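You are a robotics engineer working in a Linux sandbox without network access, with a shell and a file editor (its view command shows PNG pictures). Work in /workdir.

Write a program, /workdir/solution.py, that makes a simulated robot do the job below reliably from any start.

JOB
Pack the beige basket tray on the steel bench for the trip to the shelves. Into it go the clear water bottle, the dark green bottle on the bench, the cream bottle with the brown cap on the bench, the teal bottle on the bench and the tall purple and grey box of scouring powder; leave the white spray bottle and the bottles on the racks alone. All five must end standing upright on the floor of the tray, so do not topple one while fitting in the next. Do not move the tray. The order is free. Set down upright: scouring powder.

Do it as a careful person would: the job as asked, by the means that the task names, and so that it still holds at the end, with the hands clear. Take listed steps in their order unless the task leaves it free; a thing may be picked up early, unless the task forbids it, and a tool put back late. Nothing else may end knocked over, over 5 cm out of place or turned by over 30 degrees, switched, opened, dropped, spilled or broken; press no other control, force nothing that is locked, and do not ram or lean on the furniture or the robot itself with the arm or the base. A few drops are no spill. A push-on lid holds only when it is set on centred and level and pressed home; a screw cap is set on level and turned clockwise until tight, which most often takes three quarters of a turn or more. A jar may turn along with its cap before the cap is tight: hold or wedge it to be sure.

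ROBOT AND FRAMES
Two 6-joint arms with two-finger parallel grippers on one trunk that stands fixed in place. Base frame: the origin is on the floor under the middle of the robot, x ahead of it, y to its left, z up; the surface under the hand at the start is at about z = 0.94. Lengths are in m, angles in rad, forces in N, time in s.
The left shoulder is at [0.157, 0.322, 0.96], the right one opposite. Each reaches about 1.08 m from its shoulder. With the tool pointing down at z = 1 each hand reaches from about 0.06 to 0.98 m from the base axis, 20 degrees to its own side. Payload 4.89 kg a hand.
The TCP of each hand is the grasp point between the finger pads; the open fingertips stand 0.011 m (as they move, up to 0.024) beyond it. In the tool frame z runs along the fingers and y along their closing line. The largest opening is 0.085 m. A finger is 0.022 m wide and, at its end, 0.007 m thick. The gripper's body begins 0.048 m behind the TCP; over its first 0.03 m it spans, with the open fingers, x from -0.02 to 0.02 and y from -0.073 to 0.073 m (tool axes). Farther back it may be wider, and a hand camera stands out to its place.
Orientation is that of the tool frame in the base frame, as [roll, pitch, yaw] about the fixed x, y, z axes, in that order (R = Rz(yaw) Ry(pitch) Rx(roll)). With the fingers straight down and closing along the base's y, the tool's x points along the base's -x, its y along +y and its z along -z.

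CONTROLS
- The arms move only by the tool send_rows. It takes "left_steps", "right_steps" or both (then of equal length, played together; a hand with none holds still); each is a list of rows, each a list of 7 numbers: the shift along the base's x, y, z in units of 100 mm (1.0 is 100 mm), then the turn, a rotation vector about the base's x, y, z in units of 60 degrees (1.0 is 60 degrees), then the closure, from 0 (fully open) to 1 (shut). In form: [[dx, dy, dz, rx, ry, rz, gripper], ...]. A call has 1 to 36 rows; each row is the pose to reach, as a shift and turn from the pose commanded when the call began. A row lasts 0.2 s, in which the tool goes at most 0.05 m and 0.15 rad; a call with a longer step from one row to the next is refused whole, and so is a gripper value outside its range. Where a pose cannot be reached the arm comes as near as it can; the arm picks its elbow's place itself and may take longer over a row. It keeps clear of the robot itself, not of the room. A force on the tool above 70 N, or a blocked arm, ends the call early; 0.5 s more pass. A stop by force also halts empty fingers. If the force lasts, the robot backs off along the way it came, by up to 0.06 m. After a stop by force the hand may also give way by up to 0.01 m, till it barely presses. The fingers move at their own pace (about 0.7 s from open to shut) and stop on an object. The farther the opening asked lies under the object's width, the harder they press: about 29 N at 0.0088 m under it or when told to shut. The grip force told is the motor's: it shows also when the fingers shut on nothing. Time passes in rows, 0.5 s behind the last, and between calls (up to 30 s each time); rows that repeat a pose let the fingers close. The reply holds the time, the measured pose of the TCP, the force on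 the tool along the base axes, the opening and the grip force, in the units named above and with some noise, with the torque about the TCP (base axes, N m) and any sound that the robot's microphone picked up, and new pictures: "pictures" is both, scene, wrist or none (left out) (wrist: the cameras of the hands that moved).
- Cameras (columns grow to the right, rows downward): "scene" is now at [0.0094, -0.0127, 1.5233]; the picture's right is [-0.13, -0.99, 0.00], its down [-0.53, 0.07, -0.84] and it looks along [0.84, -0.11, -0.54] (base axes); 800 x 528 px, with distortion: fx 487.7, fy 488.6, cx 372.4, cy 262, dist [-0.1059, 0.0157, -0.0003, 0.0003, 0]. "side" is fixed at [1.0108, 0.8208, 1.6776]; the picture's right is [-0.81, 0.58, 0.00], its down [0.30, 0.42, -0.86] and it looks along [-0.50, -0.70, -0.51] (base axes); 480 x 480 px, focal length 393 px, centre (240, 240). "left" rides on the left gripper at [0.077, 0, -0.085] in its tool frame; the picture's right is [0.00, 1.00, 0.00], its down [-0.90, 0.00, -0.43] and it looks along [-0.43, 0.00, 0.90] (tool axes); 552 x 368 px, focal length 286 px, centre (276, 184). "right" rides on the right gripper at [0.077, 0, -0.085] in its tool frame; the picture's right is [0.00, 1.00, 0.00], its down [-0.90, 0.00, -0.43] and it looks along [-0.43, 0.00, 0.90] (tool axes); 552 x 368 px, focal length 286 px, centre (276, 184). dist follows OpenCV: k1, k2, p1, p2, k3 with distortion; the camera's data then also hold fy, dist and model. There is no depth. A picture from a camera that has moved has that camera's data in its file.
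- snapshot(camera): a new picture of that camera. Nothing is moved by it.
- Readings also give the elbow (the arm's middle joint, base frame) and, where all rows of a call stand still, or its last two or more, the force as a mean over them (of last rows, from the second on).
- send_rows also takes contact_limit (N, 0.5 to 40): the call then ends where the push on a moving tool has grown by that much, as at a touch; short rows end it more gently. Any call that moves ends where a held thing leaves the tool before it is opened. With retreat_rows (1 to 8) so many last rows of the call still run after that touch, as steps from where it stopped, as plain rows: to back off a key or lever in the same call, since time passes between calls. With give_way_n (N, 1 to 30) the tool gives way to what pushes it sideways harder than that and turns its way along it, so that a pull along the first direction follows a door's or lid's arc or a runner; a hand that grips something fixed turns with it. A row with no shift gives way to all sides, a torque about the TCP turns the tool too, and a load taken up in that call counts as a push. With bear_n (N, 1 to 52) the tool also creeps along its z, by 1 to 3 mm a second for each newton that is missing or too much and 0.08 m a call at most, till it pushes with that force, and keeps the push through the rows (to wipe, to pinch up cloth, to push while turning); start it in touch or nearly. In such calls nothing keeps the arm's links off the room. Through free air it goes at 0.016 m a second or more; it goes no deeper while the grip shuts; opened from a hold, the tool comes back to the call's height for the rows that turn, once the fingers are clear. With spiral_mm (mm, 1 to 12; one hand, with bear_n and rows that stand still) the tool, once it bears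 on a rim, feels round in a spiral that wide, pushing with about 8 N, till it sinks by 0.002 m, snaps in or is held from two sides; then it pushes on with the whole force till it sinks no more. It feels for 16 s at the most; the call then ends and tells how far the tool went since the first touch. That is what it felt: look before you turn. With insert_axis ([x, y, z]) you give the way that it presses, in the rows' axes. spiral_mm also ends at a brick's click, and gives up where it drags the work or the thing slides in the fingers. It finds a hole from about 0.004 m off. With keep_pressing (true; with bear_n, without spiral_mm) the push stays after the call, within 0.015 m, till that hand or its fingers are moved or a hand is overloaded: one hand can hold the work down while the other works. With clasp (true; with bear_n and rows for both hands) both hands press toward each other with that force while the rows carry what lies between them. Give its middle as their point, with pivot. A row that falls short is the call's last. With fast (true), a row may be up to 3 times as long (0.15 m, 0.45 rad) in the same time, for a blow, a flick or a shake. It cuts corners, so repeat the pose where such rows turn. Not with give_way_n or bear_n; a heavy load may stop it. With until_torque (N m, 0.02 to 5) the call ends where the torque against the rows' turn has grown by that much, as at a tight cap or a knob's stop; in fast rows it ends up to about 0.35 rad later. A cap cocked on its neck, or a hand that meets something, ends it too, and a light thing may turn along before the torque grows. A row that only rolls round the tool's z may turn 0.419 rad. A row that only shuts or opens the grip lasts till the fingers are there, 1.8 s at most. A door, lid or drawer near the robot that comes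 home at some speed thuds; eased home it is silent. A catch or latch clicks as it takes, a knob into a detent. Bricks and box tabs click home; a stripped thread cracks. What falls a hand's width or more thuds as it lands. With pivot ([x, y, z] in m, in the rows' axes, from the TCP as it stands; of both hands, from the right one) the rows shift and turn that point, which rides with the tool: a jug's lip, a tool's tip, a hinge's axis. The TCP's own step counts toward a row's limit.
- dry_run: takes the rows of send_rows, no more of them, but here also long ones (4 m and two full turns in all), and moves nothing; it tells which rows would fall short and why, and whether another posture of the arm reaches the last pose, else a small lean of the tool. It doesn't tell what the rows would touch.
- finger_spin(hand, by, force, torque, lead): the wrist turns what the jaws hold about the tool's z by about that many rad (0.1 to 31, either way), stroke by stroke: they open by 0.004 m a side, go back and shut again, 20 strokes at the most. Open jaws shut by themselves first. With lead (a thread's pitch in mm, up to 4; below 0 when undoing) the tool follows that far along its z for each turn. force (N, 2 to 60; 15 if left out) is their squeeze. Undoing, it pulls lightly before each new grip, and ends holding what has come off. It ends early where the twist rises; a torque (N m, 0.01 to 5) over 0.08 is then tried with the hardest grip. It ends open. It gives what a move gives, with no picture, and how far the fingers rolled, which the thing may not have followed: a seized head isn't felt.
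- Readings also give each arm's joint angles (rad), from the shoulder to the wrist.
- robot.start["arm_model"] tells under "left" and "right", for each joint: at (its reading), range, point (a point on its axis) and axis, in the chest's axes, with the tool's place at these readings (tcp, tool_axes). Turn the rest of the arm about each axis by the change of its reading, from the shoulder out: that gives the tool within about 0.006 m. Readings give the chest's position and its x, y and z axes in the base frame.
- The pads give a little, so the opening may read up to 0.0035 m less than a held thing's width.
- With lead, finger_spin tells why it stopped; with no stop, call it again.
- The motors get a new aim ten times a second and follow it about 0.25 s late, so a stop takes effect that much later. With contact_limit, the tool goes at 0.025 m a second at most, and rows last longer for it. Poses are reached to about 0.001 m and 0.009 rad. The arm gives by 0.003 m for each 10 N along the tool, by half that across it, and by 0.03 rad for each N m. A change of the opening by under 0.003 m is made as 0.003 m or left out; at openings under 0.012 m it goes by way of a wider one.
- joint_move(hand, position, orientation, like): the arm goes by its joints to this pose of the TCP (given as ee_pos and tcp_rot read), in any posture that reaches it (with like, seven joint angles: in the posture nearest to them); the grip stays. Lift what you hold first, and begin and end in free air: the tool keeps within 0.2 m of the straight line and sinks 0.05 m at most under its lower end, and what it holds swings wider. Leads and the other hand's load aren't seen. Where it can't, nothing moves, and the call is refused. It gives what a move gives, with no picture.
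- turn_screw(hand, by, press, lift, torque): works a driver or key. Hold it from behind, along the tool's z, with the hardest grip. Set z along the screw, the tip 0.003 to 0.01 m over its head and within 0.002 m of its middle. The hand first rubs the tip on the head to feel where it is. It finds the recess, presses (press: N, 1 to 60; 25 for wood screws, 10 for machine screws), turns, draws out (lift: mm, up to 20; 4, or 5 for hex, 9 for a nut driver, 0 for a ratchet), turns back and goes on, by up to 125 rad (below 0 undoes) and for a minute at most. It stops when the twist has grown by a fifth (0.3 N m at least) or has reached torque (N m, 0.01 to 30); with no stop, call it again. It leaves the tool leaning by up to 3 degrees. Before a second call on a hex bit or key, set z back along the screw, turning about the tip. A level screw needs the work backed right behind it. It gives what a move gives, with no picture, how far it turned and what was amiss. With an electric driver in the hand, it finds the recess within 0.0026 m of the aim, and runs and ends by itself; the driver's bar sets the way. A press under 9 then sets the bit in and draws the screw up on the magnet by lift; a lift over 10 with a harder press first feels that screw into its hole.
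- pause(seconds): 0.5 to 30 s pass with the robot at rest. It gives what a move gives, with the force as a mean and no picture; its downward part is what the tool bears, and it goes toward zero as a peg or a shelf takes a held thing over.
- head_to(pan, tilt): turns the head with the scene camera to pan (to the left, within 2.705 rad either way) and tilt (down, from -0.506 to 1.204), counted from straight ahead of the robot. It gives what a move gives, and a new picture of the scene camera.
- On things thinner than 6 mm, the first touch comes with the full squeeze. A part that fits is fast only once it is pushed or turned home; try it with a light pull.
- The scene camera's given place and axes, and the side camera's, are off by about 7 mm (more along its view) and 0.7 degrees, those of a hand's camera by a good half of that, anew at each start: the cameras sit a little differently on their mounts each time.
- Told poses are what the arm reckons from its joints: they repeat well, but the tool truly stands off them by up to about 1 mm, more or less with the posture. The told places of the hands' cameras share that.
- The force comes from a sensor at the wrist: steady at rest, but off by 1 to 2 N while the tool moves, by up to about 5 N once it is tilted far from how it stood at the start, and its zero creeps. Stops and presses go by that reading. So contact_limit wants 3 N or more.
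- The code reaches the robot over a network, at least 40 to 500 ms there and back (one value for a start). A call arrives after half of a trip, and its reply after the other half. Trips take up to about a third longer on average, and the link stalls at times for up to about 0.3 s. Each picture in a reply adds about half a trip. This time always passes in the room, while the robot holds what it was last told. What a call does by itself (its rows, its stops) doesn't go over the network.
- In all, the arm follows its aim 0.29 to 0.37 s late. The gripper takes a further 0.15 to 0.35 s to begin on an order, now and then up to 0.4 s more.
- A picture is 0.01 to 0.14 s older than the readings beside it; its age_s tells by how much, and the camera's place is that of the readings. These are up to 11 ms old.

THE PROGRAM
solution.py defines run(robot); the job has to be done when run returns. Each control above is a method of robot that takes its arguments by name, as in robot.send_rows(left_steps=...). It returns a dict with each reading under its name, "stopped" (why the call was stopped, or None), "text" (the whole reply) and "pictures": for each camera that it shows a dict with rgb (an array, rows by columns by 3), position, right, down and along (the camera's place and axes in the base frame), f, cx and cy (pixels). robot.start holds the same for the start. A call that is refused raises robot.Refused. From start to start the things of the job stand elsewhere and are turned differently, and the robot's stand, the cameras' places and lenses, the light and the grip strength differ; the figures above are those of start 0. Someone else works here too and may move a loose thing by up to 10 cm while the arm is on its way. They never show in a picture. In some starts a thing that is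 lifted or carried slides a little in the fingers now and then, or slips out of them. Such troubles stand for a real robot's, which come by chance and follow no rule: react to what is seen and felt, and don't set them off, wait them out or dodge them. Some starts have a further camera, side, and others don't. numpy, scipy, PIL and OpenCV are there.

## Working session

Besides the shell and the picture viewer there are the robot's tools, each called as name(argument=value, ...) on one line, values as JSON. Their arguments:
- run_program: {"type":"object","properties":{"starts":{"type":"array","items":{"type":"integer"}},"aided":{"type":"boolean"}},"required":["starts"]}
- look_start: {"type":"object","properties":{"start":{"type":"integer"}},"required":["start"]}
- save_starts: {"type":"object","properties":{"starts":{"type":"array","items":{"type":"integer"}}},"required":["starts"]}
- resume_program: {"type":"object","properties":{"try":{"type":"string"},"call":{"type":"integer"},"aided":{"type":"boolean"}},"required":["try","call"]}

Start 0 reads:
time: 0.0
left_ee_pos: [0.4068, 0.5751, 1.2246]
left_tcp_rot: [-3.141, 0.0, 3.142]
left_force: [0.0, 0.0, 0.0]
left_moment: [0.0, 0.0, 0.0]
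left_width: 0.0852
left_grasp_force: 0.1
left_joint angles: [-0.782, -0.295, 0.0, 1.607, 1.312, 1.571, -0.782]
left_elbow: [-0.023, 0.328, 1.3671]
right_ee_pos: [0.5429, -0.2921, 1.1887]
right_tcp_rot: [3.141, 0.0, 3.141]
right_force: [0.0, 0.0, 0.0]
right_moment: [0.0, 0.0, 0.0]
right_width: 0.0852
right_grasp_force: 0.0
right_joint angles: [-0.012, -0.019, 0.0, 1.473, 1.454, 1.571, -0.012]
right_elbow: [0.0519, -0.4129, 1.3851]
chest position: [0.0001, 0.0, 0.9599]
chest axes: [[1.0, -0.0002, 0.0], [0.0002, 1.0, 0.0], [0.0, 0.0, 1.0]]
head pan, tilt: [-0.133, 0.567]
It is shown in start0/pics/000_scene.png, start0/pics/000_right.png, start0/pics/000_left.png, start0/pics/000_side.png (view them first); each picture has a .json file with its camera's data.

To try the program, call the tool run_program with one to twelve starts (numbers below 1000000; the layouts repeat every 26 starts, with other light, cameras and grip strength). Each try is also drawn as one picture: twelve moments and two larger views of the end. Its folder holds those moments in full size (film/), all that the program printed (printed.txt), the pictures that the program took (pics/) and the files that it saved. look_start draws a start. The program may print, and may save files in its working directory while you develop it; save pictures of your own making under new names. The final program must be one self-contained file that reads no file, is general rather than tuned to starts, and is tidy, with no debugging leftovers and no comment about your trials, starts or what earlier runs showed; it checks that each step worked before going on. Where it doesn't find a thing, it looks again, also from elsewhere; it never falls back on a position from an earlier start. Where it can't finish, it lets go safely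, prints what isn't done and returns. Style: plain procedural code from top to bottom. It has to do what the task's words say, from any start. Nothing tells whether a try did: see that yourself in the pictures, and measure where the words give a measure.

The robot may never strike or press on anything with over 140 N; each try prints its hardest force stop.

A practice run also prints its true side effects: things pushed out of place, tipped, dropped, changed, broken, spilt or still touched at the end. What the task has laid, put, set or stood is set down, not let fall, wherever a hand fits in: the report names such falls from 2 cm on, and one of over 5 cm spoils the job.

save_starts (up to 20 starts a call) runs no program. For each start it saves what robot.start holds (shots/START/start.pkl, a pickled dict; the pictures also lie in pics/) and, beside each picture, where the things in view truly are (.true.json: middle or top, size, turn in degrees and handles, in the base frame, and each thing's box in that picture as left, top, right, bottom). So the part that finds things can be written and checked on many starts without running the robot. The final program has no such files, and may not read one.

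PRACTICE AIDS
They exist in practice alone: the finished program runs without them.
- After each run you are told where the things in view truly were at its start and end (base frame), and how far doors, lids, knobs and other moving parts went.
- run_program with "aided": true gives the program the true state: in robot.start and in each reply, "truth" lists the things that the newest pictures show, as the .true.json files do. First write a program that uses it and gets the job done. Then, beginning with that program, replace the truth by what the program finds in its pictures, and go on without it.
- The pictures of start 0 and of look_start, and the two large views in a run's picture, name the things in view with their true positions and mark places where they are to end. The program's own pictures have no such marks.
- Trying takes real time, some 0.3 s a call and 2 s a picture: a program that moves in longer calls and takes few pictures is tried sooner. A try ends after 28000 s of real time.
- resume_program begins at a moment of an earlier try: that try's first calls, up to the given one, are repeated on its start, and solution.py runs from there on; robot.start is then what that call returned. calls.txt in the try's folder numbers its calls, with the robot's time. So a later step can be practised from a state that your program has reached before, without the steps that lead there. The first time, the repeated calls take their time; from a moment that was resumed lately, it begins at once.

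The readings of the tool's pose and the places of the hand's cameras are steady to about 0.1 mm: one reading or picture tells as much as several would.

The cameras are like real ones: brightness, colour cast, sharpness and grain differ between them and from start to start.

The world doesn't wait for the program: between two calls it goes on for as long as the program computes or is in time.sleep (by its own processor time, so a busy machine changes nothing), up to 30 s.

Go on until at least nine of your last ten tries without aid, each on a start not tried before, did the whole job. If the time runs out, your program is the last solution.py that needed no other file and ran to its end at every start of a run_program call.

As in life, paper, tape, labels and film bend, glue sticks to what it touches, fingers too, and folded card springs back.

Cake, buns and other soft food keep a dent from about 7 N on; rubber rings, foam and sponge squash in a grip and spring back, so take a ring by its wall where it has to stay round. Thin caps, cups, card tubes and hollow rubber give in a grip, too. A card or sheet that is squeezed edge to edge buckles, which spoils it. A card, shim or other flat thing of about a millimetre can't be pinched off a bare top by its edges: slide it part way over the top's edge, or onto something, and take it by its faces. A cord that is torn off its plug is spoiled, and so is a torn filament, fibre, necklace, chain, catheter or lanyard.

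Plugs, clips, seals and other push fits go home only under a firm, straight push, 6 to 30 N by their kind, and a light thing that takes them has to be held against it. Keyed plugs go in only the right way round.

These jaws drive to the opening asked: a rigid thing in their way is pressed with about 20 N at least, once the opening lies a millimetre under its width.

```bash
cd /workdir; ls -laR . | head -50; cat start0/pics/*.json; nproc; free -g; python3 -c "import numpy, scipy, cv2, PIL; print(numpy.__version__, scipy.__version__, cv2.__version__, PIL.__version__)"; pip list 2>/dev/null
```

```text
.:
total 16
drwxr-xr-x  4 agent agent 4096 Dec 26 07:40 .
drwxr-xr-x 22 root  root  4096 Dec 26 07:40 ..
drwxr-xr-x  2 agent agent 4096 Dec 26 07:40 pics
drwxr-xr-x  3 agent agent 4096 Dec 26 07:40 start0

./pics:
total 8
drwxr-xr-x 2 agent agent 4096 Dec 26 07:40 .
drwxr-xr-x 4 agent agent 4096 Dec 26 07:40 ..

./start0:
total 12
drwxr-xr-x 3 agent agent 4096 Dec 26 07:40 .
drwxr-xr-x 4 agent agent 4096 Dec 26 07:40 ..
drwxr-xr-x 2 agent agent 4096 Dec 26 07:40 pics

./start0/pics:
total 1292
drwxr-xr-x 2 agent agent   4096 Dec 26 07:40 .
drwxr-xr-x 3 agent agent   4096 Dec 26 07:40 ..
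-rw-r--r-- 1 agent agent    195 Jan  1  1970 000_left.json
-rw-r--r-- 1 agent agent 210988 Jan  1  1970 000_left.png
-rw-r--r-- 1 agent agent    193 Jan  1  1970 000_right.json
-rw-r--r-- 1 agent agent 250431 Jan  1  1970 000_right.png
-rw-r--r-- 1 agent agent    279 Jan  1  1970 000_scene.json
-rw-r--r-- 1 agent agent 536099 Jan  1  1970 000_scene.png
-rw-r--r-- 1 agent agent    198 Jan  1  1970 000_side.json
-rw-r--r-- 1 agent agent 294492 Jan  1  1970 000_side.png
{"position": [0.3296, 0.5736, 1.3099], "right": [-0.0006, 1.0, 0.0006], "down": [0.9028, 0.0003, 0.4301], "along": [0.4301, 0.0009, -0.9028], "f": 285.7, "cx": 276.0, "cy": 184.0, "age_s": 0.118}{"position": [0.4657, -0.293, 1.274], "right": [-0.0, 1.0, -0.0001], "down": [0.9029, 0.0002, 0.4299], "along": [0.4299, -0.0001, -0.9029], "f": 285.7, "cx": 276.0, "cy": 184.0, "age_s": 0.119}{"position": [0.0094, -0.0127, 1.5233], "right": [-0.1323, -0.9912, 0.0], "down": [-0.5329, 0.0711, -0.8432], "along": [0.8357, -0.1116, -0.5377], "f": 487.7, "cx": 372.4, "cy": 262.0, "fy": 488.6, "dist": [-0.1059, 0.0157, -0.0003, 0.0003, 0], "model": "radial", "age_s": 0.108}{"position": [1.0108, 0.8208, 1.6776], "right": [-0.8129, 0.5825, 0.0], "down": [0.2996, 0.4181, -0.8576], "along": [-0.4995, -0.6971, -0.5143], "f": 393.0, "cx": 240.0, "cy": 240.0, "age_s": 0.103}2
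               total        used        free      shared  buff/cache   available
Mem:               3           0           3           0           0           3
Swap:              0           0           0
2.3.5 1.16.1 4.12.0 12.3.0
```

View /workdir/start0/pics/000_scene.png

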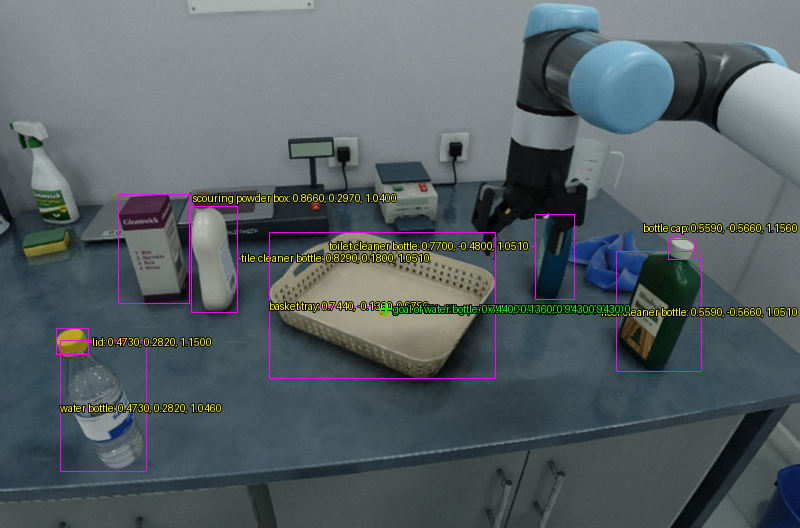

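View /workdir/start0/pics/000_right.png

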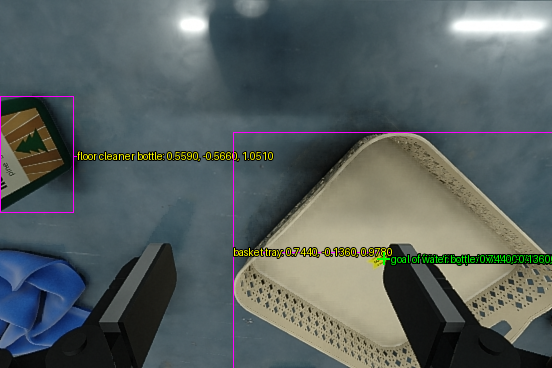

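View /workdir/start0/pics/000_left.png

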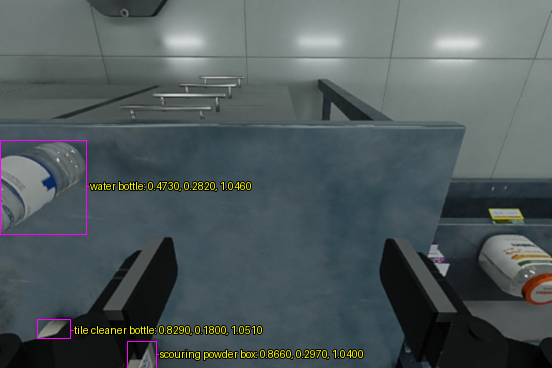

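View /workdir/start0/pics/000_side.png

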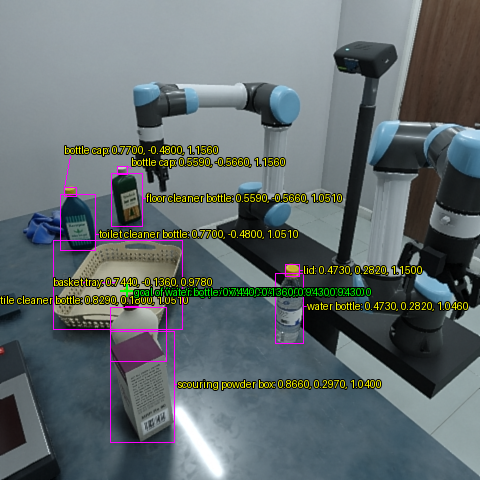

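save_starts(starts=[0,1,2,3,4,5,6,7,8,9,10,11,12,13,14,15,16,17,18,19])

```text
shots/0: start.pkl, pics/000_scene.true.json, pics/000_right.true.json, pics/000_left.true.json, pics/000_side.true.json
shots/1: start.pkl, pics/000_scene.true.json, pics/000_right.true.json, pics/000_left.true.json, pics/000_side.true.json
shots/2: start.pkl, pics/000_scene.true.json, pics/000_right.true.json, pics/000_left.true.json, pics/000_side.true.json
shots/3: start.pkl, pics/000_scene.true.json, pics/000_right.true.json, pics/000_left.true.json, pics/000_side.true.json
shots/4: start.pkl, pics/000_scene.true.json, pics/000_right.true.json, pics/000_left.true.json, pics/000_side.true.json
shots/5: start.pkl, pics/000_scene.true.json, pics/000_right.true.json, pics/000_left.true.json, pics/000_side.true.json
shots/6: start.pkl, pics/000_scene.true.json, pics/000_right.true.json, pics/000_left.true.json, pics/000_side.true.json
shots/7: start.pkl, pics/000_scene.true.json, pics/000_right.true.json, pics/000_left.true.json, pics/000_side.true.json
shots/8: start.pkl, pics/000_scene.true.json, pics/000_right.true.json, pics/000_left.true.json, pics/000_side.true.json
shots/9: start.pkl, pics/000_scene.true.json, pics/000_right.true.json, pics/000_left.true.json, pics/000_side.true.json
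shots/10: start.pkl, pics/000_scene.true.json, pics/000_right.true.json, pics/000_left.true.json, pics/000_side.true.json
shots/11: start.pkl, pics/000_scene.true.json, pics/000_right.true.json, pics/000_left.true.json, pics/000_side.true.json
shots/12: start.pkl, pics/000_scene.true.json, pics/000_right.true.json, pics/000_left.true.json, pics/000_side.true.json
shots/13: start.pkl, pics/000_scene.true.json, pics/000_right.true.json, pics/000_left.true.json, pics/000_side.true.json
shots/14: start.pkl, pics/000_scene.true.json, pics/000_right.true.json, pics/000_left.true.json, pics/000_side.true.json
shots/15: start.pkl, pics/000_scene.true.json, pics/000_right.true.json, pics/000_left.true.json, pics/000_side.true.json
shots/16: start.pkl, pics/000_scene.true.json, pics/000_right.true.json, pics/000_left.true.json, pics/000_side.true.json
shots/17: start.pkl, pics/000_scene.true.json, pics/000_right.true.json, pics/000_left.true.json, pics/000_side.true.json
shots/18: start.pkl, pics/000_scene.true.json, pics/000_right.true.json, pics/000_left.true.json, pics/000_side.true.json
shots/19: start.pkl, pics/000_scene.true.json, pics/000_right.true.json, pics/000_left.true.json, pics/000_side.true.json
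```

```bash
cd /workdir; ls -R shots/0; cat shots/0/pics/000_scene.true.json; echo; cat shots/0/pics/000_side.true.json; python3 -c "
import pickle
s=pickle.load(open('shots/0/start.pkl','rb'))
for k,v in s.items():
    if k=='pictures':
        for c,p in v.items(): print(c,{a:(b if a!='rgb' else b.shape) for a,b in p.items()})
    else: print(k,repr(v))
"
```

```text
shots/0:
pics
start.pkl

shots/0/pics:
000_left.json
000_left.png
000_left.true.json
000_right.json
000_right.png
000_right.true.json
000_scene.json
000_scene.png
000_scene.true.json
000_side.json
000_side.png
000_side.true.json
{"time_s": 0.0, "things": [{"name": "scouring powder box", "centre": [0.866, 0.297, 1.04], "size": [0.075, 0.075, 0.2], "yaw": 0.0, "tilt": 0, "foot_top_z": [0.94, 1.14], "box": [118, 194, 189, 303]}, {"name": "beige tray", "top": [0.744, -0.136, 0.943], "size": [0.294, 0.234], "yaw": 51.0}, {"name": "tile cleaner bottle", "centre": [0.829, 0.18, 1.051], "size": [0.111, 0.054, 0.222], "yaw": 173.0, "tilt": 0, "foot_top_z": [0.94, 1.162], "box": [191, 206, 237, 312]}, {"name": "toilet cleaner bottle", "centre": [0.77, -0.48, 1.051], "size": [0.099, 0.051, 0.222], "yaw": 158.0, "tilt": 0, "foot_top_z": [0.94, 1.162], "box": [535, 214, 574, 299]}, {"name": "floor cleaner bottle", "centre": [0.559, -0.566, 1.051], "size": [0.087, 0.046, 0.222], "yaw": -171.0, "tilt": 0, "foot_top_z": [0.94, 1.162], "box": [616, 251, 701, 371]}, {"name": "water bottle", "centre": [0.473, 0.282, 1.046], "size": [0.064, 0.064, 0.213], "yaw": 2.0, "tilt": 0, "foot_top_z": [0.94, 1.153], "box": [60, 340, 146, 471]}, {"name": "bottle cap", "centre": [0.559, -0.566, 1.156], "size": [0.032, 0.032, 0.019], "yaw": -171.0, "tilt": 0, "foot_top_z": [1.146, 1.165], "box": [668, 239, 694, 259]}, {"name": "bottle cap",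 "centre": [0.77, -0.48, 1.156], "size": [0.032, 0.032, 0.019], "yaw": 158.0, "tilt": 0, "foot_top_z": [1.146, 1.165]}, {"name": "lid", "centre": [0.473, 0.282, 1.15], "size": [0.032, 0.032, 0.013], "yaw": 2.0, "tilt": 0, "foot_top_z": [1.143, 1.156], "box": [56, 328, 88, 354]}, {"name": "basket tray", "centre": [0.744, -0.136, 0.978], "size": [0.362, 0.294, 0.076], "yaw": 51.0, "tilt": 0, "foot_top_z": [0.94, 1.016], "box": [269, 232, 495, 378]}]}
{"time_s": 0.0, "things": [{"name": "scouring powder box", "centre": [0.866, 0.297, 1.04], "size": [0.075, 0.075, 0.2], "yaw": 0.0, "tilt": 0, "foot_top_z": [0.94, 1.14], "box": [110, 331, 174, 442]}, {"name": "beige tray", "top": [0.744, -0.136, 0.943], "size": [0.294, 0.234], "yaw": 51.0}, {"name": "tile cleaner bottle", "centre": [0.829, 0.18, 1.051], "size": [0.111, 0.054, 0.222], "yaw": 173.0, "tilt": 0, "foot_top_z": [0.94, 1.162], "box": [110, 307, 166, 361]}, {"name": "toilet cleaner bottle", "centre": [0.77, -0.48, 1.051], "size": [0.099, 0.051, 0.222], "yaw": 158.0, "tilt": 0, "foot_top_z": [0.94, 1.162], "box": [60, 194, 95, 250]}, {"name": "floor cleaner bottle", "centre": [0.559, -0.566, 1.051], "size": [0.087, 0.046, 0.222], "yaw": -171.0, "tilt": 0, "foot_top_z": [0.94, 1.162], "box": [111, 173, 142, 226]}, {"name": "water bottle", "centre": [0.473, 0.282, 1.046], "size": [0.064, 0.064, 0.213], "yaw": 2.0, "tilt": 0, "foot_top_z": [0.94, 1.153], "box": [275, 273, 303, 343]}, {"name": "bottle cap", "centre": [0.559, -0.566, 1.156], "size": [0.032, 0.032, 0.019], "yaw": -171.0, "tilt": 0, "foot_top_z": [1.146, 1.165], "box": [117, 166, 127, 174]}, {"name": "bottle cap", "centre": [0.77, -0.48, 1.156], "size": [0.032, 0.032, 0.019], "yaw": 158.0, "tilt": 0, "foot_top_z": [1.146, 1.165], "box": [64, 187, 76, 196]},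 {"name": "lid", "centre": [0.473, 0.282, 1.15], "size": [0.032, 0.032, 0.013], "yaw": 2.0, "tilt": 0, "foot_top_z": [1.143, 1.156], "box": [285, 264, 299, 276]}, {"name": "basket tray", "centre": [0.744, -0.136, 0.978], "size": [0.362, 0.294, 0.076], "yaw": 51.0, "tilt": 0, "foot_top_z": [0.94, 1.016], "box": [53, 240, 182, 329]}]}stopped None
text 'time: 0.0\nleft_ee_pos: [0.4068, 0.5751, 1.2246]\nleft_tcp_rot: [-3.141, 0.0, 3.142]\nleft_force: [0.0, 0.0, 0.0]\nleft_moment: [0.0, 0.0, 0.0]\nleft_width: 0.0852\nleft_grasp_force: 0.1\nleft_joint angles: [-0.782, -0.295, 0.0, 1.607, 1.312, 1.571, -0.782]\nleft_elbow: [-0.023, 0.328, 1.3671]\nright_ee_pos: [0.5429, -0.2921, 1.1887]\nright_tcp_rot: [3.141, 0.0, 3.141]\nright_force: [0.0, 0.0, 0.0]\nright_moment: [0.0, 0.0, 0.0]\nright_width: 0.0852\nright_grasp_force: 0.0\nright_joint angles: [-0.012, -0.019, 0.0, 1.473, 1.454, 1.571, -0.012]\nright_elbow: [0.0519, -0.4129, 1.3851]\nchest position: [0.0001, 0.0, 0.9599]\nchest axes: [[1.0, -0.0002, 0.0], [0.0002, 1.0, 0.0], [0.0, 0.0, 1.0]]\nhead pan, tilt: [-0.133, 0.567]'
time 0.0
left_ee_pos [0.4068, 0.5751, 1.2246]
left_tcp_rot [-3.141, 0.0, 3.142]
left_force [0.0, 0.0, 0.0]
left_moment [0.0, 0.0, 0.0]
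left_width 0.0852
left_grasp_force 0.1
left_joint angles [-0.782, -0.295, 0.0, 1.607, 1.312, 1.571, -0.782]
left_elbow [-0.023, 0.328, 1.3671]
right_ee_pos [0.5429, -0.2921, 1.1887]
right_tcp_rot [3.141, 0.0, 3.141]
right_force [0.0, 0.0, 0.0]
right_moment [0.0, 0.0, 0.0]
right_width 0.0852
right_grasp_force 0.0
right_joint angles [-0.012, -0.019, 0.0, 1.473, 1.454, 1.571, -0.012]
right_elbow [0.0519, -0.4129, 1.3851]
chest position [0.0001, 0.0, 0.9599]
chest axes [[1.0, -0.0002, 0.0], [0.0002, 1.0, 0.0], [0.0, 0.0, 1.0]]
head pan, tilt [-0.133, 0.567]
scene {'position': array([ 0.0094, -0.0127,  1.5233]), 'right': array([-0.1323, -0.9912,  0.    ]), 'down': array([-0.5329,  0.0711, -0.8432]), 'along': array([ 0.8357, -0.1116, -0.5377]), 'f': 487.7, 'cx': 372.4, 'cy': 262.0, 'fy': 488.6, 'dist': array([-0.1059,  0.0157, -0.0003,  0.0003,  0.    ]), 'model': 'radial', 'age_s': 0.108, 'rgb': (528, 800, 3)}
right {'position': array([ 0.4657, -0.293 ,  1.274 ]), 'right': array([-0.e+00,  1.e+00, -1.e-04]), 'down': array([9.029e-01, 2.000e-04, 4.299e-01]), 'along': array([ 4.299e-01, -1.000e-04, -9.029e-01]), 'f': 285.7, 'cx': 276.0, 'cy': 184.0, 'age_s': 0.119, 'rgb': (368, 552, 3)}
left {'position': array([0.3296, 0.5736, 1.3099]), 'right': array([-6.e-04,  1.e+00,  6.e-04]), 'down': array([9.028e-01, 3.000e-04, 4.301e-01]), 'along': array([ 4.301e-01,  9.000e-04, -9.028e-01]), 'f': 285.7, 'cx': 276.0, 'cy': 184.0, 'age_s': 0.118, 'rgb': (368, 552, 3)}
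side {'position': array([1.0108, 0.8208, 1.6776]), 'right': array([-0.8129,  0.5825,  0.    ]), 'down': array([ 0.2996,  0.4181, -0.8576]), 'along': array([-0.4995, -0.6971, -0.5143]), 'f': 393.0, 'cx': 240.0, 'cy': 240.0, 'age_s': 0.103, 'rgb': (480, 480, 3)}
arm_model {'left': {'at': [-0.78156, -0.29548, 0.0, 1.60832, 1.31319, 1.57062, -0.78138], 'range': [[-2.96706, 2.96706], [-1.65806, 1.95477], [0.0, 0.0], [0.03491, 2.86234], [-1.15192, 4.76475], [-2.96706, 2.96706], [-3.05433, 3.05433]], 'point': [[0.06, 0.42, 0.0], [0.1572, 0.322, 0.0], [0.1572, 0.322, 0.0], [-0.0229, 0.3279, 0.4066], [0.2462, 0.5948, 0.5066], [0.3356, 0.5047, 0.5066], [0.4066, 0.5751, 0.4066]], 'axis': [[0.0, 0.0, -1.0], [-0.7043, 0.7099, 0.0], [0.0, 0.0, 0.0], [-0.7043, 0.7099, 0.0], [0.7043, -0.7099, 0.0], [0.7099, 0.7043, 0.0005], [-0.0004, -0.0002, 1.0]], 'slides': [False, False, False, False, False, False, False], 'tcp': [0.4067, 0.5752, 0.2646], 'tool_axes': [[-1.0, 0.0, -0.0004], [0.0, 1.0, 0.0002], [0.0004, 0.0002, -1.0]]}, 'right': {'at': [-0.01274, -0.01885, 0.0, 1.47236, 1.45351, 1.57132, -0.01239], 'range': [[-2.96706, 2.96706], [-1.65806, 1.95477], [0.0, 0.0], [0.03491, 2.86234], [-1.15192, 4.76475], [-2.96706, 2.96706], [-3.05433, 3.05433]], 'point': [[0.06, -0.42, 0.0], [0.0618, -0.282, 0.0], [0.0618, -0.282, 0.0], [0.0521, -0.4129, 0.4249], [0.4414, -0.4178, 0.4708], [0.443, -0.2908, 0.4708], [0.543, -0.2922, 0.3708]], 'axis': [[0.0, 0.0, 1.0], [0.0127, 0.9999, 0.0], [0.0, 0.0, 0.0], [0.0127, 0.9999, 0.0], [-0.0127, -0.9999, 0.0], [-0.9999, 0.0127, 0.0], [0.0, -0.0004, -1.0]], 'slides': [False, False, False, False, False, False, False], 'tcp': [0.543, -0.2922, 0.2287], 'tool_axes': [[-1.0, 0.0004, 0.0], [0.0004, 1.0, -0.0004], [0.0, -0.0004, -1.0]]}}
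```

save_starts(starts=[20,21,22,23,24,25,26,27,28,29,30,31,32,33,34,35,36,37,38,39])

```text
shots/20: start.pkl, pics/000_scene.true.json, pics/000_right.true.json, pics/000_left.true.json, pics/000_side.true.json
shots/21: start.pkl, pics/000_scene.true.json, pics/000_right.true.json, pics/000_left.true.json, pics/000_side.true.json
shots/22: start.pkl, pics/000_scene.true.json, pics/000_right.true.json, pics/000_left.true.json, pics/000_side.true.json
shots/23: start.pkl, pics/000_scene.true.json, pics/000_right.true.json, pics/000_left.true.json, pics/000_side.true.json
shots/24: start.pkl, pics/000_scene.true.json, pics/000_right.true.json, pics/000_left.true.json, pics/000_side.true.json
shots/25: start.pkl, pics/000_scene.true.json, pics/000_right.true.json, pics/000_left.true.json, pics/000_side.true.json
shots/26: start.pkl, pics/000_scene.true.json, pics/000_right.true.json, pics/000_left.true.json, pics/000_side.true.json
shots/27: start.pkl, pics/000_scene.true.json, pics/000_right.true.json, pics/000_left.true.json, pics/000_side.true.json
shots/28: start.pkl, pics/000_scene.true.json, pics/000_right.true.json, pics/000_left.true.json, pics/000_side.true.json
shots/29: start.pkl, pics/000_scene.true.json, pics/000_right.true.json, pics/000_left.true.json, pics/000_side.true.json
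shots/30: start.pkl, pics/000_scene.true.json, pics/000_right.true.json, pics/000_left.true.json, pics/000_side.true.json
shots/31: start.pkl, pics/000_scene.true.json, pics/000_right.true.json, pics/000_left.true.json, pics/000_side.true.json
shots/32: start.pkl, pics/000_scene.true.json, pics/000_right.true.json, pics/000_left.true.json, pics/000_side.true.json
shots/33: start.pkl, pics/000_scene.true.json, pics/000_right.true.json, pics/000_left.true.json, pics/000_side.true.json
shots/34: start.pkl, pics/000_scene.true.json, pics/000_right.true.json, pics/000_left.true.json, pics/000_side.true.json
shots/35: start.pkl, pics/000_scene.true.json, pics/000_right.true.json, pics/000_left.true.json, pics/000_side.true.json
shots/36: start.pkl, pics/000_scene.true.json, pics/000_right.true.json, pics/000_left.true.json, pics/000_side.true.json
shots/37: start.pkl, pics/000_scene.true.json, pics/000_right.true.json, pics/000_left.true.json, pics/000_side.true.json
shots/38: start.pkl, pics/000_scene.true.json, pics/000_right.true.json, pics/000_left.true.json, pics/000_side.true.json
shots/39: start.pkl, pics/000_scene.true.json, pics/000_right.true.json, pics/000_left.true.json, pics/000_side.true.json
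```

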